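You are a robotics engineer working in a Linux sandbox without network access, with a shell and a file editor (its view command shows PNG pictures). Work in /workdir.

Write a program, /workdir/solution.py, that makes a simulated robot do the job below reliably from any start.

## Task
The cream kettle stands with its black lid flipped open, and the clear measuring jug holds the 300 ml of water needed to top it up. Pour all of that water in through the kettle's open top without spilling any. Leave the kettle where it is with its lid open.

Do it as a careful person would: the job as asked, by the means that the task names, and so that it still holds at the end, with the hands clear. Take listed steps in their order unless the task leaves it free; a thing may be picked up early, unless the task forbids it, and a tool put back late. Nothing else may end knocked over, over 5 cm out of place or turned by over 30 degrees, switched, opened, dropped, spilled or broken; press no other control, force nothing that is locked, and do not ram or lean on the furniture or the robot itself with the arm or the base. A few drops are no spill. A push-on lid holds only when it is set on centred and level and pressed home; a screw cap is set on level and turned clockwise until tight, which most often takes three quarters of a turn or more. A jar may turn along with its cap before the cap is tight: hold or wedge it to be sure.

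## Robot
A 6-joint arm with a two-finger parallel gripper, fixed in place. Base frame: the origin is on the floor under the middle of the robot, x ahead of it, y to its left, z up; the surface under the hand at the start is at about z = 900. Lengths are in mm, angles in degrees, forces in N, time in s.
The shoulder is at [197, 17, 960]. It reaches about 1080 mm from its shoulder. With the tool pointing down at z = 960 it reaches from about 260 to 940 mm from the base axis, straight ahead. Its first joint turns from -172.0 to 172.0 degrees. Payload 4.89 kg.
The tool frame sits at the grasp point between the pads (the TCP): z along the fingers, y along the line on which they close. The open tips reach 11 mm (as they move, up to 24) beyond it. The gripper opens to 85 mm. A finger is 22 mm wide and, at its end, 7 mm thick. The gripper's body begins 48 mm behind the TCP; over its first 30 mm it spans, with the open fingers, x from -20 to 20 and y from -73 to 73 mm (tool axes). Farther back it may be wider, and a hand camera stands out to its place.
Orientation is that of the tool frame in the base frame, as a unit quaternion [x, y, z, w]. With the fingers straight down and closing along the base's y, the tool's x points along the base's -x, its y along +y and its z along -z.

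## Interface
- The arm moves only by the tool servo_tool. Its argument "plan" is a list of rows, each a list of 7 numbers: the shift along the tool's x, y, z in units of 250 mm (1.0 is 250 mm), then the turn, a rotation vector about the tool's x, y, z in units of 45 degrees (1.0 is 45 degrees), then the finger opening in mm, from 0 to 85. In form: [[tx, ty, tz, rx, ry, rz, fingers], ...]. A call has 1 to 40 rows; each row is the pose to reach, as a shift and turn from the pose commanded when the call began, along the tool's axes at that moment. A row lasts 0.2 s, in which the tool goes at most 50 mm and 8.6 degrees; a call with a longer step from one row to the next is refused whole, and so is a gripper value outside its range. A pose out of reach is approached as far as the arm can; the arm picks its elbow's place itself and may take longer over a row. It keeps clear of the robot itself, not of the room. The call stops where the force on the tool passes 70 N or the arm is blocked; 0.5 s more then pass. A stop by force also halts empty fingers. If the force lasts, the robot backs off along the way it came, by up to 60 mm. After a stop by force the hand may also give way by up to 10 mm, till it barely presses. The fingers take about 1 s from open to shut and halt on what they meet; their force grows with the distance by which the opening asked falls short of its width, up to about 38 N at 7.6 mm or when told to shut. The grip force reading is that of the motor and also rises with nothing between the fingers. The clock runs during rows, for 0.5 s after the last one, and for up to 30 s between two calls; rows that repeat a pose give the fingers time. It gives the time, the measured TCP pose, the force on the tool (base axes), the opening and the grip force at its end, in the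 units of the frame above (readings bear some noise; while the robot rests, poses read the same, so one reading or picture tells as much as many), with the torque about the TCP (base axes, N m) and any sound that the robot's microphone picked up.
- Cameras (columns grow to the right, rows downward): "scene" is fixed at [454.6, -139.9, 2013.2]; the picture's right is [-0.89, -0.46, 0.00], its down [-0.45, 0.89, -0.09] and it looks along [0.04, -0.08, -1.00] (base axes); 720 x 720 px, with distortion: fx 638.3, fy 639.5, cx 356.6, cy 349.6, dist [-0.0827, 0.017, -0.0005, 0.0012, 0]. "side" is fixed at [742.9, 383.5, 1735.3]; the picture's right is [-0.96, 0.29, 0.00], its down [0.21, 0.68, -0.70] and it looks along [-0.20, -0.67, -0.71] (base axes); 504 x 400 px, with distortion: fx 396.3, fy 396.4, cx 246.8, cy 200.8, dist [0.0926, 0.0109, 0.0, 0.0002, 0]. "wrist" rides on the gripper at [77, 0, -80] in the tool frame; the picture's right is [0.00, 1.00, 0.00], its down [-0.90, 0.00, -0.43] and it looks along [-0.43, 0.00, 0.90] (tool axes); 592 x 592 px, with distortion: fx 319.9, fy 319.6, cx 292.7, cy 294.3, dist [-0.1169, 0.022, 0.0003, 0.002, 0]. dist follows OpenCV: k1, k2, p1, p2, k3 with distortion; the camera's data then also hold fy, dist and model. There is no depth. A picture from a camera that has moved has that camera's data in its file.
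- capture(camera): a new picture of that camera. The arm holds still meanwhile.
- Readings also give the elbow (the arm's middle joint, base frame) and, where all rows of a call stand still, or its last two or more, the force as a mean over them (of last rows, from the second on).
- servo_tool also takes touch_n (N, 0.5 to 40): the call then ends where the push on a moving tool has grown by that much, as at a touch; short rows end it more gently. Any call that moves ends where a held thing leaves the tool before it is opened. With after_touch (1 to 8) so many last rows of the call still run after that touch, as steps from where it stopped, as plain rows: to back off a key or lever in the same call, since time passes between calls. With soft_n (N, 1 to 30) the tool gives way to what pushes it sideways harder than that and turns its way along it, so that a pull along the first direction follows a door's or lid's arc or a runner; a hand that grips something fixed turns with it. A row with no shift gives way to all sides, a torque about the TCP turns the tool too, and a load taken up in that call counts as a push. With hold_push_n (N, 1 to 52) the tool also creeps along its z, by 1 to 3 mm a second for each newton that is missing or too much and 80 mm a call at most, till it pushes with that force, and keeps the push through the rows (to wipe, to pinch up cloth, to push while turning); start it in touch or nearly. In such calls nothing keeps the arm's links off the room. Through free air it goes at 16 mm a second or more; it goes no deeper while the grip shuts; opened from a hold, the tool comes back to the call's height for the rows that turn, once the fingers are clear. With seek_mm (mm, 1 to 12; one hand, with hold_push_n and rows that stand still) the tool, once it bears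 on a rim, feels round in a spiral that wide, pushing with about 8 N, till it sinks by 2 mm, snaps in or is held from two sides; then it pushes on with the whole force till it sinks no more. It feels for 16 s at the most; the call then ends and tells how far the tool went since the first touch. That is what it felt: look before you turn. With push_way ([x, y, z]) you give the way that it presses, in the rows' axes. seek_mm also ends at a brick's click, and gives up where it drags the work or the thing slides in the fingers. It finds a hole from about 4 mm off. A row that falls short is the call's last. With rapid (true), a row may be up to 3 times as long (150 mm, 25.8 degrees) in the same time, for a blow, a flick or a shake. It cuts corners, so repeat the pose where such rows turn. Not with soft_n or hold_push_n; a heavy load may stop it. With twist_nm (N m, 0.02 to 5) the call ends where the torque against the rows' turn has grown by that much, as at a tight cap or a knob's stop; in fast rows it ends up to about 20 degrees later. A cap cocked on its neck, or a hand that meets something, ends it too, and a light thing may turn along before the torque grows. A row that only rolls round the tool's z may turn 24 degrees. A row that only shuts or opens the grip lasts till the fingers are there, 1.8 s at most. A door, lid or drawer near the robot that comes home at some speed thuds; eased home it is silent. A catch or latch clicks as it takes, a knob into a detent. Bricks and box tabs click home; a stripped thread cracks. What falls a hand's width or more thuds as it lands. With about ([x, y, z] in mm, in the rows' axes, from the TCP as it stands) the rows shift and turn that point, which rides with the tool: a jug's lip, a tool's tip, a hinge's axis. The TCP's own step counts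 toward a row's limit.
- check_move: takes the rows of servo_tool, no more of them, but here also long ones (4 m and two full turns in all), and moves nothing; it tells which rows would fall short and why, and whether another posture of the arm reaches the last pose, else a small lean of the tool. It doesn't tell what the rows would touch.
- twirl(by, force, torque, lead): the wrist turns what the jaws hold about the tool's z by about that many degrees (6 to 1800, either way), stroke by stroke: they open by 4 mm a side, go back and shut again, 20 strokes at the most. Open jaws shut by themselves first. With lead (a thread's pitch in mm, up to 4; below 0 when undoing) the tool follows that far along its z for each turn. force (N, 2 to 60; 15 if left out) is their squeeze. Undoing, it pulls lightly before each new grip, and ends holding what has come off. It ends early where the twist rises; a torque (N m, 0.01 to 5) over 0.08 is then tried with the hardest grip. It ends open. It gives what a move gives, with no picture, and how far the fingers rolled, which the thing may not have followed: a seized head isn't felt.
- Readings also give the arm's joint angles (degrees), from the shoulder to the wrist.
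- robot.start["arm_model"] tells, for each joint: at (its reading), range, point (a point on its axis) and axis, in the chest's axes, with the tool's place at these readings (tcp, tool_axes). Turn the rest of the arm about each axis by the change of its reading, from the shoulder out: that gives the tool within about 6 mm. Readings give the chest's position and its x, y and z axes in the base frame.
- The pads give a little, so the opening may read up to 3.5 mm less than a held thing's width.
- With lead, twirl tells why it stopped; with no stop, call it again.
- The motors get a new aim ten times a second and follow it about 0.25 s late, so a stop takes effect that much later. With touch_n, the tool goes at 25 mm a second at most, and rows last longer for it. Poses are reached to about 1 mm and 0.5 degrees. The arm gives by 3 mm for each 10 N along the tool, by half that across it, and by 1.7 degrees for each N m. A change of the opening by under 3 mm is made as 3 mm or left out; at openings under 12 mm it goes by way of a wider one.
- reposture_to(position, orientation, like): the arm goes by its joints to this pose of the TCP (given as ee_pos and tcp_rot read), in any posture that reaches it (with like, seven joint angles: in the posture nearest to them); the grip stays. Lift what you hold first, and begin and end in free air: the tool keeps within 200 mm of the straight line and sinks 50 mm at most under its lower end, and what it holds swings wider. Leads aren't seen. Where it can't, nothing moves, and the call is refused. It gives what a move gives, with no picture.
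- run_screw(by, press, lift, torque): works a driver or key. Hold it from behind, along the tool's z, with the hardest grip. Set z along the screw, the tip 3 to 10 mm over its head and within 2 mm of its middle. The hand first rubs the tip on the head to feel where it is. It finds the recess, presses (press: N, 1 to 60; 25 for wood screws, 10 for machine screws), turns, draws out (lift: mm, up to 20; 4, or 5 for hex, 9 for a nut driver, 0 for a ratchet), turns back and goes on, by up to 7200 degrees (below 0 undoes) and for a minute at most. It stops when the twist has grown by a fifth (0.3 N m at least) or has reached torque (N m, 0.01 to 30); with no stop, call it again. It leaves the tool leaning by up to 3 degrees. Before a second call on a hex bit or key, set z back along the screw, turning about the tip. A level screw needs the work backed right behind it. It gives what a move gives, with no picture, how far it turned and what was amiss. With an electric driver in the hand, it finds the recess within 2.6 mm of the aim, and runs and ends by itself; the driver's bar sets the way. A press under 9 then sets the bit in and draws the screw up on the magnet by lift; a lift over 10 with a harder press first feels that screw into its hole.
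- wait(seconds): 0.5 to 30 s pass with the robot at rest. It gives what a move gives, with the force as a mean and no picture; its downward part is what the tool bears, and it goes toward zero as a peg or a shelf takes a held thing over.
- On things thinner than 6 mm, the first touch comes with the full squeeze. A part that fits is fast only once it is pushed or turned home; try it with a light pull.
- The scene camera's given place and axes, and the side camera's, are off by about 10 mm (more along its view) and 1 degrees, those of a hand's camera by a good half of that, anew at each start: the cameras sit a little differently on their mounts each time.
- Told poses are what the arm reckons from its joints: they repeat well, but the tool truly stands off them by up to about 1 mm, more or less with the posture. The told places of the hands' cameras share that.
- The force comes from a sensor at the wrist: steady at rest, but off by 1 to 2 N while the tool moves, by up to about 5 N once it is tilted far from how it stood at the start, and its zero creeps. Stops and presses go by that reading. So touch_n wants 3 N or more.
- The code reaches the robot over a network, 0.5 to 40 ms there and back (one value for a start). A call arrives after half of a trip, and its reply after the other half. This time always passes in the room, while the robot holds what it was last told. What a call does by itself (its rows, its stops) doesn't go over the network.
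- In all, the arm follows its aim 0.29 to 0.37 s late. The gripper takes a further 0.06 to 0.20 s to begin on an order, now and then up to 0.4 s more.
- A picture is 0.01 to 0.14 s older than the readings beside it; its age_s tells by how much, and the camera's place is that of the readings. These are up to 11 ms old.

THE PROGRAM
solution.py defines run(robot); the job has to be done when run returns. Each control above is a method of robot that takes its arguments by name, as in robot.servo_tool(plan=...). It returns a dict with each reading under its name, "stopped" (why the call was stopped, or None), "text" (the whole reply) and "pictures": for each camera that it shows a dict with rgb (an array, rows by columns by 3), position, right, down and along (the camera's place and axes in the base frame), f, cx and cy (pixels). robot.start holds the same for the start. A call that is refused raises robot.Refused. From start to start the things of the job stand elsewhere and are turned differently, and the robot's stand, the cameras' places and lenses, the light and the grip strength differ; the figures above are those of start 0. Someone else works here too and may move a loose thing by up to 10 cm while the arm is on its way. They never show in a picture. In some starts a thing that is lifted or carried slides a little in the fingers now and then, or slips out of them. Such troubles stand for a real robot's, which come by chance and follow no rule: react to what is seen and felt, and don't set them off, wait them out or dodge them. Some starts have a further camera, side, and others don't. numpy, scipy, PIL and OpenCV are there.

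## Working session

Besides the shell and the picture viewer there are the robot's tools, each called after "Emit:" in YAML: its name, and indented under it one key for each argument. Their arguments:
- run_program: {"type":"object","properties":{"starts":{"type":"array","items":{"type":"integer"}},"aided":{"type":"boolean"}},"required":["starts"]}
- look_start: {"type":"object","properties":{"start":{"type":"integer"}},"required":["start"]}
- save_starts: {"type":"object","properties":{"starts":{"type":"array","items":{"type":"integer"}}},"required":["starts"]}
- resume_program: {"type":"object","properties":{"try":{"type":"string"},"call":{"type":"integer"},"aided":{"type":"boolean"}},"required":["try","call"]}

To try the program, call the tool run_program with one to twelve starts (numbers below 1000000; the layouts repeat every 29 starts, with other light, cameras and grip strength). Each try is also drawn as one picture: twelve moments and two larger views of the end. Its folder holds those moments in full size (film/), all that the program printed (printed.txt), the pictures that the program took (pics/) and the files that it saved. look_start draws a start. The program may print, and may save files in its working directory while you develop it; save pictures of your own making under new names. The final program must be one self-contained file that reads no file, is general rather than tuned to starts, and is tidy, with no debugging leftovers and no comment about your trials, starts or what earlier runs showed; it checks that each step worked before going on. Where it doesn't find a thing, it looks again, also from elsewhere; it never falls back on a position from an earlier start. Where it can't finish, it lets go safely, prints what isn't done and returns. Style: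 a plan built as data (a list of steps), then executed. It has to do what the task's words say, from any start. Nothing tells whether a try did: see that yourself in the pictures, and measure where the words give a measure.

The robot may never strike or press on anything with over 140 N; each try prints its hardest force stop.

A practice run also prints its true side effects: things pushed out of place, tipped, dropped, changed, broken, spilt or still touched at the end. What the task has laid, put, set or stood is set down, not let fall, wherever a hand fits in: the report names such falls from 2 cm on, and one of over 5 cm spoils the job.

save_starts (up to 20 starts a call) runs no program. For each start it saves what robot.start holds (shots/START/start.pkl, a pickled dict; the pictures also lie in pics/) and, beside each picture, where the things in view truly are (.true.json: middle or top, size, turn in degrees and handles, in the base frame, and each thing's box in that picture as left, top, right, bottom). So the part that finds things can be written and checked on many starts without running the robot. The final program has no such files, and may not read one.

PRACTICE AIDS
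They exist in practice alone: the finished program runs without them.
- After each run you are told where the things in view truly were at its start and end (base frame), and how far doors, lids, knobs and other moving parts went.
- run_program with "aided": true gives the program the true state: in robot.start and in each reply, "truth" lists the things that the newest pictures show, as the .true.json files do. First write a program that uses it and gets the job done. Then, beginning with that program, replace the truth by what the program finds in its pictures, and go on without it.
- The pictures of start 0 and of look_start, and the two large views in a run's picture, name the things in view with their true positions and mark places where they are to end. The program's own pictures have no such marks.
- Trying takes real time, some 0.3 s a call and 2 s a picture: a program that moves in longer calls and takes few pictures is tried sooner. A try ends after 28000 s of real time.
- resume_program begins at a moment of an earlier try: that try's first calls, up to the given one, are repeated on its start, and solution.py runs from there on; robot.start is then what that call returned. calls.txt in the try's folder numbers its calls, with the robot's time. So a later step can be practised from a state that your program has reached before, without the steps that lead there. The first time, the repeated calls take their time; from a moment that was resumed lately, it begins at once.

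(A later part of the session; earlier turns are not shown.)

```bash
cd /workdir && cat src/a_head.py src/b_vision.py
```

```text
"""Pour the water from the measuring jug into the open kettle.

The hand camera finds the counter, the kettle and the jug. The jug is taken by
its handle from the side, so that pouring is a roll of the wrist. Where the
handle cannot be reached like that, the jug is first swivelled on the counter,
and swivelled back when it is empty.

Lengths are in mm, angles in degrees, forces in N. Poses are 4 x 4 matrices.
The frames of jug and kettle stand on the counter, with x toward the handle.
"""
import itertools
from collections import namedtuple

import cv2
import numpy as np
from scipy import ndimage
from scipy.optimize import least_squares
from scipy.spatial.transform import Rotation

COUNTER = 900.0
X, Y, Z = np.eye(3)


class Setback(Exception):
    """A step didn't work."""


class Unseen(Setback):
    """The pictures so far don't show what is looked for."""


# ---------------------------------------------------------------- geometry

def unit(v):
    return v / np.linalg.norm(v, axis=-1, keepdims=True)


def wrap(angle):
    return (angle + 180) % 360 - 180


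def toward(azimuth):
    a = np.radians(azimuth)
    return np.stack([np.cos(a), np.sin(a), 0 * a], -1)


def azimuth_of(v):
    return np.degrees(np.arctan2(v[1], v[0]))


def frame(axes=np.eye(3), origin=(0, 0, 0)):
    pose = np.eye(4)
    pose[:3, :3], pose[:3, 3] = axes, origin
    return pose


def shift(v):
    return frame(origin=v)


def turn(vector):
    return frame(cv2.Rodrigues(np.radians(vector, dtype=float))[0])


def standing(x, y, yaw=0.0):
    return shift([x, y, COUNTER]) @ turn(Z * yaw)


def yaw_of(pose):
    return azimuth_of(pose[:3, 0])


def apply(pose, points):
    return np.asarray(points) @ pose[:3, :3].T + pose[:3, 3]


def step_between(a, b):
    """Shift and rotation vector from pose a to pose b, in the axes of a."""
    d = np.linalg.inv(a) @ b
    return d[:3, 3], Rotation.from_matrix(d[:3, :3]).as_rotvec(degrees=True)


def near(a, b, mm, degrees):
    move, spin = step_between(a, b)
    return np.linalg.norm(move) < mm and np.linalg.norm(spin) < degrees


def easing(steps):
    """Shares of a way that speed up and slow down, none larger than one of so many even steps."""
    n = int(np.pi / 2 * steps) + 1
    return (1 - np.cos(np.pi * np.arange(1, n + 1) / n)) / 2


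def glide(a, b, mm, degrees):
    """Poses along the straight way from a to b, in steps no larger than given."""
    move, spin = step_between(a, b)
    size = max(np.linalg.norm(move) / mm, np.linalg.norm(spin) / degrees)
    return [a @ shift(move * s) @ turn(spin * s) for s in easing(size)]


# ------------------------------------------------------------------ vision

class View:
    """A picture of the hand camera, with the channels that things are found in."""

    def __init__(self, picture, mount=np.eye(4)):
        left, _, right = np.linalg.svd([picture["right"], picture["down"], picture["along"]])
        self.told = frame((left @ right).T, picture["position"])
        self.pose = self.told @ mount
        self.focal = np.array([picture["f"], picture.get("fy", picture["f"])])
        self.centre = np.array([picture["cx"], picture["cy"]])
        self.dist = np.array(picture.get("dist", np.zeros(5)), float)
        self.grey = cv2.cvtColor(picture["rgb"], cv2.COLOR_RGB2GRAY)
        r, g, b = cv2.split(cv2.GaussianBlur(picture["rgb"].astype(np.float32), (0, 0), 0.9) + 10)
        # Wood grain cancels out of the haze, while clear plastic and water raise it.
        self.haze = np.log(b / r) - 0.6 * np.log(g)
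        self.dark = -np.log(np.maximum(np.maximum(r, g), b) + 20)
        self.wood = (r > 1.4 * b) & (g > b) & (g > 0.62 * r) & (g > 100)
        if self.wood.any():
            hue = np.log(r / g) - 0.4 * np.log(r / b)
            haze, hue = (c - np.median(c[self.wood]) for c in (self.haze, hue))
            self.wood = ndimage.binary_opening((haze < 0.11) & (haze > -0.2) & (abs(hue) < 0.08),
                                               iterations=2)

    def pixels(self, points):
        p = apply(np.linalg.inv(self.pose), points)
        x, y = (p[..., i] / np.maximum(p[..., 2], 1) for i in (0, 1))
        k1, k2, p1, p2, k3 = self.dist
        rr = np.minimum(x * x + y * y, 4)
        s = 1 + rr * (k1 + rr * (k2 + rr * k3))
        bent = [x * s + 2 * p1 * x * y + p2 * (rr + 2 * x * x),
                y * s + 2 * p2 * x * y + p1 * (rr + 2 * y * y)]
        return np.where(rr[..., None] < 4, np.stack(bent, -1) * self.focal + self.centre, -9)

    def on_level(self, pixels, z):
        lens = np.c_[np.r_[np.diag(self.focal), [[0, 0]]], [*self.centre, 1]]
        flat = cv2.undistortPoints(pixels[:, None].astype(float), lens, self.dist)[:, 0]
        rays = np.c_[flat, np.ones(len(flat))] @ self.pose[:3, :3].T
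        return self.pose[:3, 3] + rays * (z - self.pose[2, 3]) / rays[:, 2:]

    def sample(self, channel, points):
        """A channel's values at a table of points; NaN outside the picture."""
        image = getattr(self, channel).astype(np.float32, copy=False)
        return cv2.remap(image, self.pixels(points).astype(np.float32), None,
                         cv2.INTER_LINEAR, borderValue=np.nan)


def calibrate(views):
    """The camera's offset from its told place: with it, the counter's grain agrees in all views."""
    sift = cv2.SIFT_create(3000, contrastThreshold=0.015, enable_precise_upscale=True)
    features = [(view, *sift.detectAndCompute(view.grey, None)) for view in views]
    pairs = []
    for (a, keys_a, marks_a), (b, keys_b, marks_b) in itertools.combinations(features, 2):
        if min(len(keys_a), len(keys_b)) < 2:
            continue
        found = np.array([keys_a[m.queryIdx].pt + keys_b[m.trainIdx].pt
                          for m, rival in cv2.BFMatcher().knnMatch(marks_a, marks_b, k=2)
                          if m.distance < 0.75 * rival.distance])
        if len(found) > 8:
            apart = a.on_level(found[:, :2], COUNTER) - b.on_level(found[:, 2:], COUNTER)
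            found = found[np.linalg.norm(apart, axis=1) < 25]
        if len(found) > 8:
            pairs.append((a, b, found))
    if not pairs:
        raise Unseen("the pictures show too little of the counter")

    def errors(x):
        for view in views:
            view.pose = view.told @ shift(x[:3]) @ turn(x[3:6])
        return np.concatenate([b.pixels(a.on_level(found[:, :2], COUNTER + x[6])) - found[:, 2:]
                               for a, b, found in pairs])

    x, spread = np.zeros(7), np.array([6, 6, 8, 0.5, 0.5, 0.5, 1])
    for scale in (8, 3, 1.5, 1, 1):
        weight = 1 / np.sqrt(1 + (errors(x) ** 2).sum(1, keepdims=True) / scale ** 2)
        x = least_squares(lambda x: np.r_[(errors(x) * weight).ravel(), x / spread], x).x
    if np.sum(np.linalg.norm(errors(x), axis=1) < 1.5) < 60:
        raise Unseen("the pictures of the counter don't agree")
    return shift(x[:3]) @ turn(x[3:6])


def band(points, across, wide, deep=0.0, rounding=0.0, sides=(1, -1)):
    """The edges of a bar along points, with half sizes wide (along across) and deep."""
    along = unit(np.gradient(points, axis=0))
    across = np.broadcast_to(across, points.shape)
    rounding = np.broadcast_to(rounding, len(points))
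    return np.concatenate([np.c_[points, side * along, wide * across,
                                 deep * np.cross(along, across), rounding] for side in sides])


def curve(corners, n):
    corners = np.array(corners, float)
    run = np.r_[0, np.cumsum(np.linalg.norm(np.diff(corners, axis=0), axis=1))]
    return np.stack([np.interp(np.linspace(0, run[-1], n), run, c) for c in corners.T], -1)


def ring(radius, z, n, spout=0.0, spread=40.0):
    angles = np.linspace(0, 360, n, endpoint=False)
    bulge = spout * np.cos(np.pi / 2 * np.minimum(abs(angles - 180) / spread, 1)) ** 2
    return toward(angles) * (radius + bulge)[:, None] + Z * z


def disc(radius, z, n, **spout):
    points = ring(radius - 10, z, n, **spout)
    return band(points, unit(points * [1, 1, 0]), 10, sides=(-1,))


# A thing's edges: the round ones, which show whatever way it is turned, and the whole of them.
# They are steps of about that contrast in a channel; a fit that scores under least isn't believed.
Shape = namedtuple("Shape", "name channel contrast least round whole")

JUG = Shape(
    "jug", "haze", 0.04, 0.15,
    np.r_[band(ring(59, 144, 24), Z, 0, rounding=1), disc(52, 38, 24)],
    np.r_[band(ring(59, 144, 72, spout=13), Z, 0, rounding=1),
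          band(curve([(64, 0, 134), (82, 0, 134), (92, 0, 128), (96, 0, 114), (93.5, 0, 36)], 40),
               Y, 8.5, 3, 3)])

WATER = Shape("water", "haze", 0.15, 0.38, None, disc(51, 0, 48))

KETTLE = Shape(
    "kettle", "dark", 0.4, 0.2,
    np.r_[disc(56, 212, 32), disc(89, 8, 16)],
    np.r_[disc(56, 212, 72, spout=17, spread=34), disc(89, 8, 24),
          band(curve([(70, 0, 196), (105, 0, 197), (122, 0, 180), (127, 0, 80), (115, 0, 58)], 20),
               Y, 0, rounding=11)])


def agreement(shape, edges, poses, views, probe):
    """How well the pictures show the edges at each pose, from -1 to 1, probing so many mm either side."""
    poses = np.reshape(poses, (-1, 4, 4))
    if len(poses) > 500:
        return np.concatenate([agreement(shape, edges, poses[i:i + 500], views, probe)
                               for i in range(0, len(poses), 500)])
    centre, along, wide, deep = (edges[:, i:i + 3] @ poses[:, :3, :3].transpose(0, 2, 1)
                                 for i in (0, 3, 6, 9))
    centre = centre + poses[:, None, :3, 3]
    scores = []
    for view in views:
        sight = centre - view.pose[:3, 3]
        distance = np.linalg.norm(sight, axis=-1, keepdims=True)
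        normal = np.cross(along, sight / distance)
        out = unit(normal)
        half = (abs((out * wide).sum(-1)) + abs((out * deep).sum(-1)) + edges[:, 12])[..., None]
        reach = np.maximum(probe, 1.5 * distance / view.focal[0])
        rise = (view.sample(shape.channel, centre + out * np.maximum(half - reach, 0))
                - view.sample(shape.channel, centre + out * (half + reach))) / shape.contrast
        # A step much larger than the shape's contrast is the edge of something else.
        vote = rise / np.hypot(1, rise) / (1 + (rise / 5) ** 4)
        scores.append(np.nan_to_num(vote) * (normal * out).sum(-1))
    return np.mean(scores, (0, 2))


def search(shape, pose, views, spacing, offsets, turns):
    """The best standing pose on a grid round the given one, and its score."""
    offsets = spacing * np.arange(-offsets, offsets + 1)
    poses = np.repeat([pose @ turn(Z * angle) for angle in turns], len(offsets) ** 2, 0)
    poses[:, :2, 3] += np.tile(list(itertools.product(offsets, offsets)), (len(turns), 1))
    scores = agreement(shape, shape.whole, poses, views, max(spacing, 1.2))
    return poses[scores.argmax()], scores.max()


def refine(shape, pose, views):
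    pose, _ = search(shape, pose, views, 3.0, 5, np.arange(-15, 16, 3))
    pose, _ = search(shape, pose, views, 1.0, 3, np.arange(-7, 8))
    return search(shape, pose, views, 0.4, 2, np.arange(-1, 1.1, 0.5))


def find(shape, views, spots):
    """The best standing pose at any of the spots, and its score."""
    poses = np.tile(standing(0, 0), (len(spots), 1, 1))
    poses[:, :2, 3] = spots
    scores, fits = agreement(shape, shape.round, poses, views, 4), []
    for _ in range(4):
        best = scores.argmax()
        scores[np.linalg.norm(spots - spots[best], axis=1) < 20] = -1
        fits.append(search(shape, poses[best], views, 3.0, 2, np.arange(0, 360, 6)))
    return refine(shape, max(fits, key=lambda fit: fit[1])[0], views)


def believed(shape, pose, score):
    if score < shape.least:
        raise Unseen(f"the {shape.name} wasn't found")
    return pose


def holds_water(jug, views):
    """Whether a water surface shows in the jug, at any level."""
    levels = [shift(Z * z) @ jug for z in range(8, 70, 3)]
    return agreement(WATER, WATER.whole, levels, views, 2.5).max() > WATER.least
```

```bash
cd /workdir && cat src/c_room.py src/d_plan.py
```

```text
# ---------------------------------------------------------------- the room

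def from_box(points, low, high):
    return np.linalg.norm(np.maximum(np.maximum(low - points, points - high), 0), axis=-1)


class Room:
    """What stands in the way. Space is free where the bare counter was seen through it."""

    CELL = 8.0
    CORNER = np.array([0.0, -800.0, COUNTER])
    SIZE = (160, 175, 45)
    TALLEST = 200           # taken for clutter whose top wasn't seen
    SHELF = (240, 560)      # depth and height of the wall shelf over the counter

    def __init__(self, views):
        self.cells = self.CORNER + self.CELL * np.moveaxis(np.indices(self.SIZE), 0, -1)
        self.height = np.full(self.SIZE[:2], float(self.TALLEST))
        for level in range(int(self.TALLEST / self.CELL), -1, -1):
            for view in views:
                self.height[view.sample("wood", self.cells[:, :, level]) > 0.99] = level * self.CELL
        labels, count = ndimage.label(ndimage.binary_opening(self.height == 0, iterations=2))
        if not count:
            raise Unseen("the counter isn't in sight")
        self.bare = self.cells[:, :, 0][labels == 1 + np.bincount(labels.ravel())[1:].argmax()]
        corners = cv2.boxPoints(cv2.minAreaRect(self.bare[:, :2].astype(np.float32)))
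        sides = np.c_[corners[1:3] - corners[:2], [0, 0]]
        across = unit(min(sides, key=np.linalg.norm))
        self.inward = across * np.sign(across @ self.bare.mean(0))
        self.front, self.wall = np.percentile(self.bare @ self.inward, [0.1, 99.9])
        self.kettle = self.distance = None

    def spots(self):
        """Places on the counter, a few mm apart."""
        spots = np.mgrid[0:1280:4.0, -800:600:4.0].reshape(2, -1).T
        hull = cv2.convexHull(self.bare[:, :2].astype(np.float32))
        return spots[[cv2.pointPolygonTest(hull, tuple(spot), True) > 30 for spot in spots]]

    def furnished(self, kettle, jug):
        """Kettle and jug have shapes of their own; all else is clutter."""
        self.kettle = kettle
        floor, height = self.cells[:, :, 0], ndimage.grey_closing(self.height, 3)
        for pose, radius, reach in ((kettle, 105, 150), (jug, 70, 110)):
            p = apply(np.linalg.inv(pose), floor)
            handle = from_box(p, [0, 0, 0], [reach - 25, 0, 0]) < 25
            height[(np.hypot(p[..., 0], p[..., 1]) < radius) | handle] = 0
        height[floor @ self.inward < self.front + 3 * self.CELL] = 0
        solid = self.cells[..., 2] - COUNTER < ndimage.grey_opening(height, 2)[..., None]
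        self.distance = ndimage.distance_transform_edt(~solid) * self.CELL
        return self

    def clearance(self, points):
        """The distance from each point to the nearest obstacle."""
        index = np.moveaxis((points - self.CORNER) / self.CELL, -1, 0)
        clutter = ndimage.map_coordinates(self.distance, index, order=1, mode="nearest")
        depth, z = points @ self.inward, points[..., 2] - COUNTER
        counter = np.hypot(np.maximum(self.front - depth, 0), np.maximum(z, 0))
        shelf = np.hypot(np.maximum(self.wall - self.SHELF[0] - depth, 0),
                         np.maximum(self.SHELF[1] - z, 0))
        p = apply(np.linalg.inv(self.kettle), points)
        radius = np.interp(z, [25, 30, 212], [89, 78, 61])
        body = np.hypot(np.maximum(np.hypot(p[..., 0], p[..., 1]) - radius, 0), np.maximum(z - 213, 0))
        spout = from_box(p, [-79, -22, 170], [0, 22, 213])
        handle = from_box(p, [0, -13, 38], [141, 13, 209])
        lid = from_box(p, [42, -58, 212], [82, 58, 335])
        return np.min([clutter, counter, self.wall - depth, shelf, body, spout, handle, lid], 0)


# ------------------------------------------------------------------- paths

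HUB = (430, 60, 1300)                   # free air, where the wrist may turn over
UPRIGHT = (-15, 0, 70, 65, 90, 0)       # posture for looking and for the top grip
FLIPPED = (-15, 0, 110, 0, -110, 15)    # posture for the side grip
CAMERA = np.array([77, 0, -80])
RIM = 212                               # of the kettle
LIP = np.array([-72, 0, 143])           # of the jug
TILTS, LIP_OVER_RIM = (45, 60, 70, 85, 103), (88, 52, 38, 25, 25)

# The tool's poses on the jug: gripping, just clear of it, and looking at it on the way in or out.
# width: the least and the most that the fingers read when they hold.
# tuck: the last stretch of the way in, where only half-shut knuckles clear the jug's wall.
Grip = namedtuple("Grip", "pose clear look posture opening width tuck")


def side_grip():
    """Level fingers on the handle, just under its top, which catches the jug if it slides."""
    pose = frame(np.c_[Z, X, Y], (95, -6, 103))
    look = pose @ shift(25 * X - 71 * Z) @ turn(-Y * 25)
    return Grip(pose, pose @ shift(-76 * Z), look, FLIPPED, 24, (6, 15), 7)


def top_grip(point, roll, opening, width):
    pose = shift(point) @ turn(Z * roll) @ turn(X * 180)
    clear, look = (frame(pose[:3, :3], (x, y, 185)) for x, y in (point[:2], (30, 0)))
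    return Grip(pose, clear, look @ shift(-30 * X), UPRIGHT, opening, width, 0)


SIDE_GRIP = side_grip()
HANDLE_GRIPS = [top_grip((90, 0, 108), roll, 46, (17, 26)) for roll in (180, 0)]
RIM_GRIPS = [top_grip(58 * toward(azimuth) + 132 * Z, azimuth + roll, 26, (1, 8))
             for azimuth in (50, -50, 90, -90, 125, -125) for roll in (90, -90)]


def lookout(target, distance, heading, lean):
    """The tool's pose for a look at the target, along a line that leans toward the heading."""
    axes = (turn(Z * heading) @ turn(Y * (192 - lean)))[:3, :3]
    sight = apply(turn(Z * heading) @ turn(-Y * lean), -Z)
    return frame(axes, target - distance * sight - axes @ CAMERA)


def at_hub(pose):
    return frame(pose[:3, :3], HUB)


def raised(pose):
    return shift(Z * max(0, COUNTER + 250 - pose[2, 3])) @ pose


def way_out(jug, grip):
    look = jug @ grip.look
    return [jug @ grip.pose, jug @ grip.clear, look, raised(look), at_hub(look)]


def swivelling(start, end, angle, share):
    """The jug's poses as it turns by a share of the angle, slides to the end and turns by the rest."""
    first, last = (np.r_[pose[:2, 3], yaw_of(start) + angle * share] for pose in (start, end))
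    corners = [first - (0, 0, angle * share), first, last, last + (0, 0, angle * (1 - share))]
    poses = [start]
    for a, b in zip(corners, corners[1:]):
        size = max(np.linalg.norm((b - a)[:2]) / 6, abs(b - a)[2] / 3.5)
        poses += [standing(*(a + (b - a) * s)) for s in easing(size + 2) if size > 0.1]
    return poses


def pouring(kettle, heading, tilt):
    """The jug's pose with its lip over the kettle's opening."""
    lip = kettle[:3, 3] - 10 * toward(heading) + Z * (RIM + np.interp(tilt, TILTS, LIP_OVER_RIM))
    return shift(lip) @ turn(Z * (heading + 180)) @ turn(-Y * tilt) @ shift(-LIP)


def carrying(jug, kettle, heading):
    """The jug's poses: lifted, with the kettle in view, and tipped beside the kettle."""
    ready = standing(*(kettle[:3, 3] + 250 * toward(heading + 90))[:2], heading + 180)
    aside = 70 * toward(heading + 90) - 30 * toward(heading) + 10 * Z
    return [shift(Z * RIM) @ jug, shift(Z * (RIM + 35)) @ ready,
            shift(aside) @ pouring(kettle, heading, TILTS[0] - 10)]


JUG_SKIN = np.r_[ring(58, 30, 16), ring(57, 85, 16), ring(60, 144, 16), [LIP],
                 curve([(70, 0, 138), (100, 0, 134), (102, 0, 32)], 7)]


def hand_balls(opening):
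    """Centres and radii of balls that cover the hand, in the tool's frame."""
    finger = [(opening / 2 + 5, 14, 12), (opening / 2 + 5, -8, 12), (opening / 2 + 26, -28, 16),
              (54, -60, 22)]
    return np.array([(0, side * y, z, r) for y, z, r in finger for side in (1, -1)]
                    + [(0, 0, z, 42) for z in (-75, -110, -150, -190)]
                    + [(-30, 0, -92, 28), (77, 0, -88, 22)])


class Chain:
    """The arm's kinematics."""

    def __init__(self, start):
        model = start["arm_model"]
        chest = frame(np.transpose(start["chest axes"]), start["chest position"])
        self.real = np.any(model["axis"], axis=1)
        self.at, self.limits, points, axes = (np.array(model[key], float)[self.real]
                                              for key in ("at", "range", "point", "axis"))
        self.points, self.axes = apply(chest, points), unit(axes @ chest[:3, :3].T)
        self.tool = measured(start)

    def forward(self, joints):
        pose, points, axes = np.eye(4), [], []
        for point, axis, angle in zip(self.points, self.axes, joints - self.at):
            points.append(apply(pose, point))
            axes.append(pose[:3, :3] @ axis)
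            link = turn(axis * angle)
            link[:3, 3] = point - link[:3, :3] @ point
            pose = pose @ link
        return pose @ self.tool, np.array(points), np.array(axes)

    def solve(self, goal, joints):
        """The joints for a pose, nearest to the given ones; None where there are none."""
        for _ in range(15):
            tool, points, axes = self.forward(joints)
            spin = Rotation.from_matrix(goal[:3, :3] @ tool[:3, :3].T).as_rotvec()
            error = np.r_[(goal[:3, 3] - tool[:3, 3]) / 300, spin]
            if np.linalg.norm(error) < 3e-3:
                return joints
            jacobian = np.c_[np.cross(axes, tool[:3, 3] - points) / 300, axes].T
            change = np.linalg.solve(jacobian.T @ jacobian + 1e-4 * np.eye(6), jacobian.T @ error)
            joints = joints + np.degrees(change) / max(1, abs(change).max() / 0.4)
        return None

    def settle(self, goal, posture):
        """The joints for a pose, in that posture."""
        joints = np.array(posture, float)
        for pose in glide(self.forward(joints)[0], goal, 150, 30):
            joints = self.solve(pose, joints)
            if joints is None:
                break
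        return joints

    def comfortable(self, joints, slack):
        """So many degrees off the joints' limits, and off a straight elbow or wrist."""
        low, high = self.limits.T
        return (joints is not None and joints[2] > 10 + slack and abs(abs(joints[4]) - 90) < 80 - slack
                and np.all((low + slack < joints) & (joints < high - slack)))

    def link_centres(self, joints):
        _, p, axes = self.forward(joints)
        return curve([p[1], p[2] + 130 * axes[2], *p[2:]], 24)


class Planner:
    """Chooses grips and paths that the arm can follow without touching anything."""

    def __init__(self, chain, room):
        self.chain, self.room = chain, room

    @staticmethod
    def traced(path):
        return np.array([path[0]] + [pose for a, b in zip(path, path[1:])
                                     for pose in glide(a, b, 35, 12)])

    def gaps(self, poses, points):
        return self.room.clearance(points @ poses[:, :3, :3].transpose(0, 2, 1) + poses[:, None, :3, 3])

    def jug_passes(self, path, margin):
        gaps = self.gaps(self.traced(path), JUG_SKIN).min(1)
        return gaps.min() >= min(margin, gaps[0] - 2, gaps[-1] - 2 if path[-1][2, 2] > 0.99 else margin)

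    def arm_passes(self, path, posture, opening, margin):
        """Whether the tool can follow a path that starts at the hub."""
        poses, balls = self.traced(path), hand_balls(opening)
        if (self.gaps(poses, balls[:, :3]) - balls[:, 3]).min() < margin:
            return False
        joints, links = self.chain.settle(poses[0], posture), []
        for pose in poses:
            joints = None if joints is None else self.chain.solve(pose, joints)
            if not self.chain.comfortable(joints, 2 + margin / 2):
                return False
            links.append(self.chain.link_centres(joints))
        return self.room.clearance(np.array(links)).min() >= 55 + margin

    def possible(self, grip, moves, margin):
        """Whether the jug can be gripped at the first of these poses and moved through the others."""
        path = way_out(moves[0], grip)[::-1] + [jug @ grip.pose for jug in moves[1:]]
        if grip.posture == UPRIGHT:
            path += way_out(moves[-1], grip)
        return self.jug_passes(moves, margin) and self.arm_passes(path, grip.posture, grip.opening, margin)

    def heading(self, jug, margin):
        """A direction to pour along after a side grip, or None."""
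        kettle = self.room.kettle
        if not self.possible(SIDE_GRIP, [jug], margin):
            return None
        for heading in yaw_of(kettle) + np.array([5, 20, -10, 35]):
            moves = [jug, *carrying(jug, kettle, heading), *(pouring(kettle, heading, t) for t in TILTS)]
            if self.possible(SIDE_GRIP, moves, margin):
                return heading
        return None

    def swivel(self, start, end, grips, margin):
        """A top grip and the poses that take the jug from start to end, or None."""
        short = wrap(yaw_of(end) - yaw_of(start))
        for angle, share in itertools.product((short, short - np.copysign(360, short)), (1, 0, 0.5)):
            moves = swivelling(start, end, angle, share)
            for grip in grips:
                if self.possible(grip, moves[:-1:3] + moves[-1:], margin):
                    return grip, moves
        return None

    def staging(self, jug, grips, margin):
        """The least swivel after which the jug can be taken from the side, or None."""
        options = [(x, y, skew) for x, y in itertools.product(range(-450, 451, 30), repeat=2)
                   for skew in (0, 20, -20, 45, -45, 90)]
        for x, y, skew in sorted(options, key=lambda o: np.hypot(*o[:2]) + abs(o[2])):
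            end = standing(*(jug[:2, 3] + (x, y)), yaw_of(self.room.kettle) + 180 + skew)
            on_counter = end[:3, 3] @ self.room.inward > self.room.front + 80
            if (on_counter and self.gaps(end[None], JUG_SKIN).min() > margin + 6
                    and self.heading(end, margin + 6) is not None):
                swivel = self.swivel(jug, end, grips, margin)
                if swivel:
                    return swivel
        return None


def measured(reading):
    return frame(Rotation.from_quat(reading["tcp_rot"]).as_matrix(), reading["ee_pos"])
```

```bash
cd /workdir && cat src/e_job.py src/z_hooks.py
```

```text
# ----------------------------------------------------------------- the arm

# Speeds, in mm and degrees per row.
FREE, CARRY, NEAR, GENTLE, POURING = (35, 4), (14, 2.5), (10, 3), (3, 0.7), (4, 0.8)


class Arm:
    """Moves the tool to poses in the base frame."""

    def __init__(self, robot):
        self.robot, self.chain = robot, Chain(robot.start)
        self.reading, self.aim, self.opening = robot.start, measured(robot.start), 85

    def follow(self, poses, **options):
        """Go through the poses. A stop is a setback; where a touch was asked for, it gives False."""
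        for i in range(0, len(poses), 40):
            part = poses[i:i + 40]
            steps = (step_between(self.aim, pose) for pose in part)
            rows = [np.r_[move / 250, spin / 45, self.opening].tolist() for move, spin in steps]
            self.reading = self.robot.servo_tool(plan=rows, **options)
            stopped, reached = self.reading["stopped"], measured(self.reading)
            short = not near(reached, part[-1], 8, 4)
            self.aim = reached if stopped or short else part[-1]
            if stopped and "touch_n" in options:
                return False
            if stopped or short:
                raise Setback(f"the arm stopped short ({stopped or 'out of reach'})")
        return True

    def move(self, pose, speed=FREE, **options):
        return self.follow(glide(self.aim, pose, *speed) + [pose], **options)

    def feel_to(self, pose):
        if not self.move(pose, NEAR, touch_n=5):
            raise Setback("the hand met something")

    def fingers(self, opening):
        """Open or shut the fingers, and give the width that they reach."""
        self.opening = opening
        self.follow([self.aim] * 5)
        return self.reading["width"]

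    def face(self, pose, posture):
        """At the hub, take up a pose's orientation in that posture."""
        self.move(at_hub(self.aim))
        joints = self.chain.settle(at_hub(pose), posture)
        like = np.zeros(len(self.chain.real))
        like[self.chain.real] = posture if joints is None else joints
        self.reading = self.robot.reposture_to(
            position=list(HUB), orientation=Rotation.from_matrix(pose[:3, :3]).as_quat().tolist(),
            like=like.tolist())
        self.aim = measured(self.reading)
        if not near(self.aim, at_hub(pose), 8, 4):
            raise Setback("the wrist didn't come round")

    def rest(self, seconds):
        self.reading = self.robot.wait(seconds=seconds)

    def load(self):
        """The downward force on the tool, at rest."""
        self.rest(1.0)
        return -self.reading["contact_force"][2]

    def picture(self):
        return self.robot.capture(camera="wrist")["pictures"]["wrist"]


# ----------------------------------------------------------------- the job

# Where to look from, until all is found: target on the counter, distance, heading, lean.
LOOKOUTS = [((620, -80), 600, 25, 28), ((560, -140), 560, -15, 18), ((620, -80), 600, -45, 28),
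            ((540, -200), 600, -75, 30), ((660, 80), 560, -10, 25), ((480, -300), 560, -45, 25)]


class Job:
    """What is known of the scene, and the actions that the plan is made of."""

    def __init__(self, robot):
        self.arm = Arm(robot)
        self.mount = self.planner = self.jug = self.kettle = self.heading = None
        self.doubted = []       # places where a thing seemed to be missing
        self.home = None        # where the jug stood when it was first gripped
        self.grip = None        # the grip whose fingers are at the jug
        self.way_back = []      # the tool's poses that have led the jug away from the counter
        self.tare = 0.0
        self.tipped = self.empty = False

    # Looking

    def look(self):
        return View(self.arm.picture(), self.mount)

    def survey(self):
        lookouts = [lookout(np.r_[target, COUNTER], *aspect) for target, *aspect in LOOKOUTS]
        self.arm.opening = 85
        self.arm.face(lookouts[0], UPRIGHT)
        views, trouble = [], None
        for pose in lookouts:
            self.arm.move(pose)
            views.append(View(self.arm.picture()))
            if len(views) >= 3:
                try:
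                    self.recognise(views)
                    return self.inspect(views)
                except Unseen as error:
                    trouble = error
        raise trouble

    def recognise(self, views):
        self.mount = calibrate(views)
        room = Room(views)
        self.kettle = believed(KETTLE, *find(KETTLE, views[-3:], room.spots()))
        self.jug = believed(JUG, *find(JUG, views[-3:], room.spots()))
        self.planner = Planner(self.arm.chain, room.furnished(self.kettle, self.jug))

    def inspect(self, views):
        """Look at the jug from two sides, near by."""
        centre, close = apply(self.jug, 80 * Z), []
        ahead = azimuth_of(self.planner.room.inward)
        for headings in ((-45, -25, 0), (70, 45, 25)):
            for heading in headings:
                pose = lookout(centre, 360, ahead + heading, 22)
                path = [at_hub(self.arm.aim), self.arm.aim, pose, at_hub(pose)]
                if self.planner.arm_passes(path, UPRIGHT, 85, 15):
                    self.arm.move(pose)
                    close.append(self.look())
                    break
        self.mount = calibrate(views + close)
        self.jug = believed(JUG, *refine(JUG, self.jug, close or views))
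        self.kettle = believed(KETTLE, *refine(KETTLE, self.kettle, views))
        self.planner = Planner(self.arm.chain, Room(views + close).furnished(self.kettle, self.jug))
        self.empty = self.tipped and not holds_water(self.jug, close or views)

    def confirm(self, shape, pose, mm, degrees):
        """The exact place of a thing expected at pose. A second survey outweighs this one picture."""
        seen, score = refine(shape, pose, [self.look()])
        if score > shape.least and near(seen, pose, mm, degrees):
            return seen
        if any(near(place, pose, 10, 10) for place in self.doubted):
            return pose
        self.doubted.append(pose)
        raise Setback(f"the {shape.name} isn't where it was")

    def confirm_kettle(self):
        self.confirm(KETTLE, self.kettle, 16, 15)

    def confirm_empty(self):
        self.empty = not holds_water(self.jug, [self.look()])
        if not self.empty:
            raise Setback("water is left in it")

    # Gripping

    def grasp(self, grip):
        look = self.jug @ grip.look
        self.rise()
        self.arm.opening = grip.opening
        self.arm.face(look, grip.posture)
        self.arm.move(raised(look))
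        self.arm.move(look, NEAR)
        self.jug = self.confirm(JUG, self.jug, 12, 10)
        self.arm.move(self.jug @ grip.clear, NEAR)
        self.tare = self.arm.load()
        self.grip = grip
        self.arm.feel_to(self.jug @ grip.pose @ shift(-grip.tuck * Z))
        if grip.tuck:
            self.arm.fingers(grip.width[1] + 2)
            self.arm.feel_to(self.jug @ grip.pose)
        self.arm.fingers(0)
        self.check_hold()
        if self.home is None:
            self.home = self.jug

    def check_hold(self):
        least, most = self.grip.width
        if not least < self.arm.reading["width"] < most:
            self.way_back = []
            raise Setback("the fingers don't hold the jug")

    def withdraw(self):
        """Open and back off; then the fingers have to shut on nothing."""
        self.arm.fingers(self.grip.opening)
        self.arm.move(self.arm.aim @ np.linalg.inv(self.grip.pose) @ self.grip.clear, NEAR)
        if self.arm.fingers(0) > 1.5:
            raise Setback("the jug came along with the hand")
        self.arm.opening, self.grip = self.grip.opening, None

    def release(self):
        look = self.jug @ self.grip.look
        self.withdraw()
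        self.arm.move(look, NEAR)
        self.jug = self.confirm(JUG, self.jug, 25, 20)

    def rise(self):
        self.arm.move(raised(self.arm.aim), CARRY)

    # Swivelling

    def slide(self, grip, moves):
        """Take the standing jug through the poses, from where it is seen to be."""
        self.grasp(grip)
        offset, skew = (self.jug - moves[0])[:3, 3], wrap(yaw_of(self.jug) - yaw_of(moves[0]))
        self.arm.follow([shift(offset * s) @ jug @ turn(Z * skew * s) @ grip.pose
                         for jug, s in zip(moves, np.linspace(1, 0, len(moves)))])
        self.check_hold()
        self.jug = moves[-1]
        self.release()

    def present_handle(self):
        if self.planner.heading(self.jug, 10) is not None:
            return
        for grips, margin in ((HANDLE_GRIPS, 10), (RIM_GRIPS, 10), (HANDLE_GRIPS + RIM_GRIPS, 3)):
            swivel = self.planner.staging(self.jug, grips, margin)
            if swivel:
                return self.slide(*swivel)
        raise Setback("there is no room to swivel the jug")

    def swivel_back(self):
        if near(self.jug, self.home, 25, 15):
            return
        for grips in (HANDLE_GRIPS, RIM_GRIPS):
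            swivel = self.planner.swivel(self.jug, self.home, grips, 2)
            if swivel:
                return self.slide(*swivel)
        raise Setback("there is no room to swivel the jug")

    # Pouring

    def take_jug(self):
        self.heading = self.planner.heading(self.jug, 3)
        if self.heading is None:
            raise Setback("there is no room to take the jug")
        self.grasp(SIDE_GRIP)

    def carry(self, jug, speed=CARRY):
        self.way_back.append(self.arm.aim)
        self.arm.move(jug @ SIDE_GRIP.pose, speed)
        self.check_hold()

    def carry_back(self, depth):
        while len(self.way_back) > depth:
            self.arm.move(self.way_back[-1], CARRY)
            self.way_back.pop()
            self.check_hold()

    def lift_jug(self):
        self.carry(shift(30 * Z) @ self.jug, GENTLE)
        if self.arm.load() - self.tare < 1.5:
            raise Setback("the jug didn't come up")

    def bring_to_kettle(self):
        lifted, ready, _ = carrying(self.jug, self.kettle, self.heading)
        self.carry(lifted)
        self.carry(ready)
        self.confirm_kettle()

    def pour(self):
        depth, full = len(self.way_back), self.arm.load()
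        first, *rest = (pouring(self.kettle, self.heading, tilt) for tilt in TILTS)
        self.carry(carrying(self.jug, self.kettle, self.heading)[-1])
        self.carry(first, NEAR)
        self.tipped = True
        for jug in rest:
            self.carry(jug, POURING)
        self.arm.rest(4)
        self.carry_back(depth)
        if full - self.arm.load() < 1:
            raise Setback("the jug is no lighter")
        self.confirm_kettle()

    def set_down(self):
        """Lower the jug till the counter bears it, and unhook the fingers: it may have slid in them."""
        self.carry_back(1)
        taken, hanging = self.way_back[0], self.arm.load()
        for _ in range(4):
            touched = not self.arm.move(shift(-8 * Z) @ taken, GENTLE, touch_n=4)
            if hanging - self.arm.load() > 1.5 or not touched:
                break
        self.way_back = []
        self.arm.fingers(SIDE_GRIP.opening)
        self.arm.move(shift(-5 * Z) @ taken, GENTLE)

    def put_down(self):
        self.set_down()
        self.release()

    def stand_clear(self):
        """From any state: set the jug down, let go of it and go back to the hub."""
        if self.way_back:
            self.set_down()
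        if self.grip:
            self.withdraw()
        self.rise()
        self.arm.move(at_hub(self.arm.aim))


# ---------------------------------------------------------------- the plan

# A step that needs water is left out once the jug has been seen to be empty.
Step = namedtuple("Step", "aim action needs_water")

PLAN = [
    Step("find the jug and the kettle", Job.survey, False),
    Step("swivel the jug's handle within reach", Job.present_handle, True),
    Step("take the jug by its handle", Job.take_jug, True),
    Step("lift the jug", Job.lift_jug, True),
    Step("bring the jug to the kettle", Job.bring_to_kettle, True),
    Step("pour the water into the kettle", Job.pour, True),
    Step("set the jug down", Job.put_down, True),
    Step("see that the jug is empty", Job.confirm_empty, True),
    Step("swivel the jug back", Job.swivel_back, False),
    Step("take the hand clear", Job.stand_clear, False),
]
ATTEMPTS = 8


def execute(steps, job, refusal):
    """Do the steps till one fails, and give those that are left."""
    for i, step in enumerate(steps):
        if step.needs_water and job.empty:
            continue
        try:
            step.action(job)
        except (Setback, refusal) as trouble:
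            print(f"Couldn't {step.aim}: {trouble}.")
            return steps[i:]
    return []


def run(robot):
    job = Job(robot)
    for _ in range(ATTEMPTS):
        left = execute(PLAN, job, robot.Refused)
        if not left:
            print("Done: the water is in the kettle.")
            return
        if all(execute(PLAN[-1:], job, robot.Refused) for _ in range(3)):
            break
        left = left[:-1]
    print("Not done: " + "; ".join(step.aim for step in left) + ".")


# ======== development hooks (not part of the final program)
import pickle as _pk
np.set_printoptions(precision=1, suppress=True, linewidth=200)
_LOG, _T, _OUT = [], {}, open('trace.txt', 'w')
def _say(*a): print(*a, file=_OUT, flush=True)
def _tj():
    j = _T.get('measuring jug')
    if not j: return None
    c = np.array(j['centre']) - 14.3 * toward(j['yaw']); return standing(c[0], c[1], j['yaw'])
def _tk():
    k = _T.get('kettle')
    if not k: return None
    c = np.array(k['centre']) - 31.5 * toward(k['yaw']); return standing(c[0], c[1], k['yaw'])
def _err(P, G):
    if G is None: return None
    m, r = step_between(G, P); return np.r_[m[:2], r[2]]
class _Spy:
    def __init__(s, r): s.r = r; s.start = r.start; s.Refused = r.Refused; s.last = r.start; s.n = 0
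    def __getattr__(s, name):
        def call(**kw):
            x = getattr(s.r, name)(**kw); s.n += 1
            for t in x.get('truth') or []: _T[t['name']] = t
            if name == 'capture':
                _LOG.append(dict(n=s.n, step=_T.get('step'), pic=x['pictures'][kw['camera']], tool=measured(s.last), truth=dict(_T), width=s.last['width']))
            else:
                s.last = x; j = _T.get('measuring jug'); extra = ''
                if j: extra = f"jug {j['centre']} y{j['yaw']} t{j['tilt']} intool {apply(np.linalg.inv(measured(x)), j['handles'][0])}"
                _say(f"  {s.n} {name[:5]}{len(kw.get('plan', []))} t{x['time']} p{x['ee_pos']} F{x['contact_force']} M{x['torque']} w{x['width']} q{np.round(np.delete(x['joint angles'], 2))} {extra} {x['stopped'] or ''}")
            return x
        return call
_refine = refine
def refine(shape, pose, views):
    p, s = _refine(shape, pose, views)
    if len(views) != 3:
        _say('  fit', shape.channel, len(views), f'score {s:.2f} moved', _err(p, pose), 'err', _err(p, _tj() if shape is JUG else _tk()))
        if _LOG: _LOG[-1].setdefault('fits', []).append((shape.channel, pose, p, s, views[-1].pose))
    return p, s
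_believed = believed
def believed(shape, pose, score):
    _say('  found', shape.name, f'{score:.2f}', pose[:2, 3], round(yaw_of(pose)), 'err', _err(pose, _tj() if shape is JUG else _tk()))
    return _believed(shape, pose, score)
_hw = holds_water
def holds_water(jug, views):
    s = agreement(WATER, WATER.whole, [shift(Z * z) @ jug for z in range(8, 70, 3)], views, 2.5).max(); _say('  water', len(views), f'{s:.2f}'); return _hw(jug, views)
def _wrap(step):
    def action(job):
        _T['step'] = step.aim; _say('STEP', step.aim)
        try: step.action(job)
        except Exception as e: _say('EXC', repr(e)); raise
    return step._replace(action=action)
PLAN = [_wrap(s) for s in PLAN]
_run = run
def run(robot):
    for t in robot.start.get('truth') or []: _T[t['name']] = t
    try: _run(_Spy(robot))
    finally: _pk.dump(_LOG, open('log.pkl', 'wb'))
```

```bash
cd /workdir && cat dev/tc.sh; ls runs | tail -14; ls runs/016_start124; grep -n -B8 -A3 "EXC" runs/016_start124/trace.txt | cut -c1-260; echo; grep -n -B8 -A3 "EXC" runs/016_start130/trace.txt | cut -c1-260; echo;  grep -n -B12 -A3 "EXC" runs/016_start125/trace.txt | cut -c1-260
```

```text
# compact trace: tc.sh run from to
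awk -v a=$2 -v b=$3 '{ if ($1 ~ /^[0-9]+$/) n=$1; if (n>=a && n<=b) print }' /workdir/runs/$1/trace.txt | sed -E 's/q\[[^]]*\] //; s/, /,/g; s/stopped in row ([0-9]+): the force on the tool changed.*/TOUCH\1/; s/\.0([],])/\1/g' | cut -c1-220
015_start122
015_start123
016_start116
016_start121
016_start124
016_start125
016_start126
016_start127
016_start128
016_start129
016_start130
016_start131
016_start132
016_start138
calls.txt
film
film.png
log.pkl
pics
printed.txt
solution.py
trace.txt
16-STEP take the jug by its handle
17-  14 servo2 t38.2 p[479.7, -2.2, 1248.0] F[-0.4, 0.0, 0.2] M[0.0, -0.05, -0.01] w85.3 q[-24. -16.  90.  81.  82. -48.] jug [513.0, 4.0, 972.0] y-120.0 t0 intool [ 79.1 -55.3 257.9] 
18-  15 servo6 t40.0 p[429.5, 59.3, 1300.6] F[0.2, -1.0, -0.1] M[0.14, 0.02, 0.03] w23.9 q[-17. -20.  85.  72.  83. -41.] jug [513.0, 4.0, 972.0] y-120.0 t0 intool [  68.6 -131.8  313.1] 
19-  16 repos0 t45.2 p[430.3, 60.3, 1300.0] F[-4.4, -3.0, 1.0] M[0.23, -0.15, 0.62] w23.9 q[  11.  -15.   88.  -49. -127.   21.] jug [513.0, 4.0, 972.0] y-120.0 t0 intool [-247.1   86.6  226.6] 
20-  17 servo9 t47.6 p[406.9, -25.7, 1150.1] F[-4.6, -3.2, 1.3] M[0.25, -0.14, 0.67] w23.9 q[ -20.  -32.  119.  -29. -100.    5.] jug [513.0, 4.0, 972.0] y-120.0 t0 intool [-121.4    0.5  141.8] 
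21-  18 servo21 t52.4 p[406.5, -26.1, 1028.7] F[-4.5, -3.6, 1.5] M[0.29, -0.11, 0.7] w23.9 q[ -20.  -30.  136.  -10. -100.    5.] jug [513.0, 4.0, 972.0] y-120.0 t0 intool [-11.4  -0.4  90.4] 
22-  fit haze 1 score 0.26 moved [-0.1  0.9  4. ] err [-1.2  1.2  3.5]
23-  20 servo15 t54.8 p[405.6, -29.7, 1015.7] F[-5.4, -3.9, 1.2] M[0.19, -0.02, 0.83] w23.9 q[-25. -37. 147.   7. -94.   1.] jug [513.0, 4.0, 972.0] y-120.0 t0 intool [-18.5  -1.4  82. ] 
24:EXC Setback('the arm stopped short (out of reach)')
25-STEP take the hand clear
26-  21 servo17 t58.8 p[406.2, -29.4, 1150.3] F[-5.4, -4.1, 1.4] M[0.2, 0.0, 0.85] w23.9 q[-25. -41. 128. -15. -94.   1.] jug [513.0, 4.0, 972.0] y-120.0 t0 intool [-150.1   -0.8  110.5] 
27-  22 servo9 t61.3 p[429.7, 60.4, 1300.2] F[-5.6, -3.6, 0.8] M[0.15, -0.09, 0.8] w23.9 q[  13.  -22.   98.  -30. -130.   11.] jug [513.0, 4.0, 972.0] y-120.0 t0 intool [-291.2   89.1  165.4] 

35-STEP take the jug by its handle
36-  33 servo9 t102.7 p[513.5, -5.5, 1149.8] F[0.1, -0.4, -0.5] M[0.05, 0.02, 0.01] w46.1 q[-18.  -8.  96.  88.  90.  98.] jug [533.0, 36.0, 972.0] y-116.0 t0 intool [-34.5  -0.9 169.7] 
37-  34 servo10 t105.3 p[429.8, 59.9, 1300.5] F[0.3, 0.4, -0.5] M[-0.07, 0.04, 0.0] w24.0 q[-12. -14.  78.  64.  90. 104.] jug [533.0, 36.0, 972.0] y-116.0 t0 intool [-57.3 102.7 320.5] 
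38-  35 repos0 t110.3 p[429.5, 59.6, 1300.2] F[-1.0, -0.1, 1.2] M[0.06, 0.05, 0.12] w24.0 q[   7.  -18.   89.  -48. -120.   16.] jug [533.0, 36.0, 972.0] y-116.0 t0 intool [-247.4   55.2  228.3] 
39-  36 servo9 t112.8 p[429.6, 0.3, 1150.1] F[-0.8, -0.3, 0.9] M[0.08, 0.01, 0.14] w24.0 q[ -13.  -28.  117.  -27. -102.    6.] jug [533.0, 36.0, 972.0] y-116.0 t0 intool [-120.8    1.8  142.6] 
40-  37 servo21 t117.6 p[429.7, 0.6, 1027.4] F[-1.3, -0.2, 0.8] M[0.06, -0.02, 0.15] w24.0 q[ -13.  -25.  134.   -8. -102.    6.] jug [533.0, 36.0, 972.0] y-116.0 t0 intool [-9.8  2.3 90.3] 
41-  fit haze 1 score 0.28 moved [0.4 2.4 1. ] err [-1.8  3.3  0.5]
42-  39 servo15 t120.9 p[427.4, 0.1, 1008.1] F[-1.9, -0.4, 1.2] M[0.08, 0.05, 0.22] w24.0 q[ -12.  -28.  149.   26. -104.    1.] jug [533.0, 36.0, 972.0] y-116.0 t0 intool [-20.4   1.5  81.6] 
43:EXC Setback('the arm stopped short (out of reach)')
44-STEP take the hand clear
45-  40 servo17 t125.0 p[426.5, -0.0, 1149.8] F[-1.7, -0.2, 0.8] M[0.06, -0.01, 0.18] w24.0 q[ -12.  -37.  131.   -2. -104.    1.] jug [533.0, 36.0, 972.0] y-116.0 t0 intool [-161.4    0.6   95.8] 
46-  41 servo9 t127.4 p[429.1, 59.2, 1299.9] F[-2.1, 0.2, 0.5] M[0.03, -0.04, 0.15] w24.0 q[  10.  -27.  105.  -18. -126.    4.] jug [533.0, 36.0, 972.0] y-116.0 t0 intool [-309.3   56.2  131.7] 

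29-  27 servo5 t85.6 p[593.5, -43.0, 1008.1] F[-0.3, 0.2, -0.8] M[-0.03, -0.03, -0.04] w46.5 q[-19.   7. 103. 110.  90. -83.] jug [627.0, 22.0, 972.0] y-117.0 t0 intool [ 6.9  0.5 28.1] 
30-  28 servo14 t89.0 p[593.1, -42.8, 1085.1] F[0.0, 0.2, -0.6] M[-0.04, -0.01, -0.03] w46.5 q[-19.   4.  94.  98.  90. -83.] jug [627.0, 22.0, 972.0] y-117.0 t0 intool [  6.8  -0.  105.1] 
31-  29 servo5 t91.3 p[593.1, -42.7, 1085.1] F[-0.1, 0.2, -0.7] M[-0.04, -0.03, -0.02] w0.0 q[-19.   4.  94.  98.  90. -83.] jug [627.0, 22.0, 972.0] y-117.0 t0 intool [  6.8  -0.1 105.1] 
32-  30 servo16 t95.2 p[632.7, 38.5, 1085.4] F[0.0, 0.0, -0.4] M[0.0, -0.03, -0.05] w45.9 q[-10.   9.  88.  98.  90. -74.] jug [627.0, 22.0, 972.0] y-117.0 t0 intool [ 97.2  -0.2 105.6] 
33-  fit haze 1 score 0.26 moved [ 2.3  1.1 10. ] err [-0.9 -1.5 11. ]
34-STEP take the jug by its handle
35-  32 servo9 t97.9 p[632.6, 38.8, 1149.9] F[-0.2, -0.4, -0.7] M[0.07, -0.03, -0.04] w45.9 q[-10.   9.  79.  88.  90. -74.] jug [627.0, 22.0, 972.0] y-117.0 t0 intool [ 97.3  -0.4 170.1] 
36-  33 servo13 t101.1 p[429.4, 59.4, 1299.7] F[-0.2, 0.1, -0.8] M[-0.01, -0.05, -0.04] w23.9 q[-12. -14.  78.  64.  90. -76.] jug [627.0, 22.0, 972.0] y-117.0 t0 intool [  26.5 -192.2  319.5] 
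37-  34 repos0 t105.7 p[430.0, 59.9, 1300.0] F[-2.6, 2.5, -1.4] M[-0.14, -0.37, -0.34] w23.9 q[ -5. -24.  93. -47. -99.   5.] jug [627.0, 22.0, 972.0] y-117.0 t0 intool [-213.5   62.1  300.7] 
38-  35 servo11 t108.6 p[531.4, -34.7, 1149.7] F[-2.7, 2.7, -2.1] M[-0.21, -0.43, -0.33] w23.9 q[-25. -17. 110. -22. -82.  -4.] jug [627.0, 22.0, 972.0] y-117.0 t0 intool [-127.4   -2.7  127.2] 
39-  36 servo21 t113.4 p[530.9, -34.7, 1027.6] F[-2.4, 2.8, -0.7] M[-0.14, -0.23, -0.33] w23.9 q[-25. -12. 126.  -3. -82.  -4.] jug [627.0, 22.0, 972.0] y-117.0 t0 intool [-16.9  -2.6  75.3] 
40-  fit haze 1 score 0.26 moved [  1.4   3.9 -10.5] err [-0.3  2.7  0.5]
41:EXC Setback("the jug isn't where it was")
42-STEP take the hand clear
43-  38 servo15 t117.3 p[531.3, -34.3, 1149.6] F[-2.2, 3.2, -1.1] M[-0.18, -0.32, -0.41] w23.9 q[-25. -17. 110. -22. -82.  -4.] jug [627.0, 22.0, 972.0] y-117.0 t0 intool [-127.3   -2.3  127.4] 
44-  39 servo11 t120.1 p[430.0, 59.6, 1300.3] F[-2.7, 1.8, -1.5] M[-0.1, -0.4, -0.23] w23.9 q[  -5.  -24.   92.  -48. -100.    4.] jug [627.0, 22.0, 972.0] y-117.0 t0 intool [-210.6   59.8  303.4] 
```

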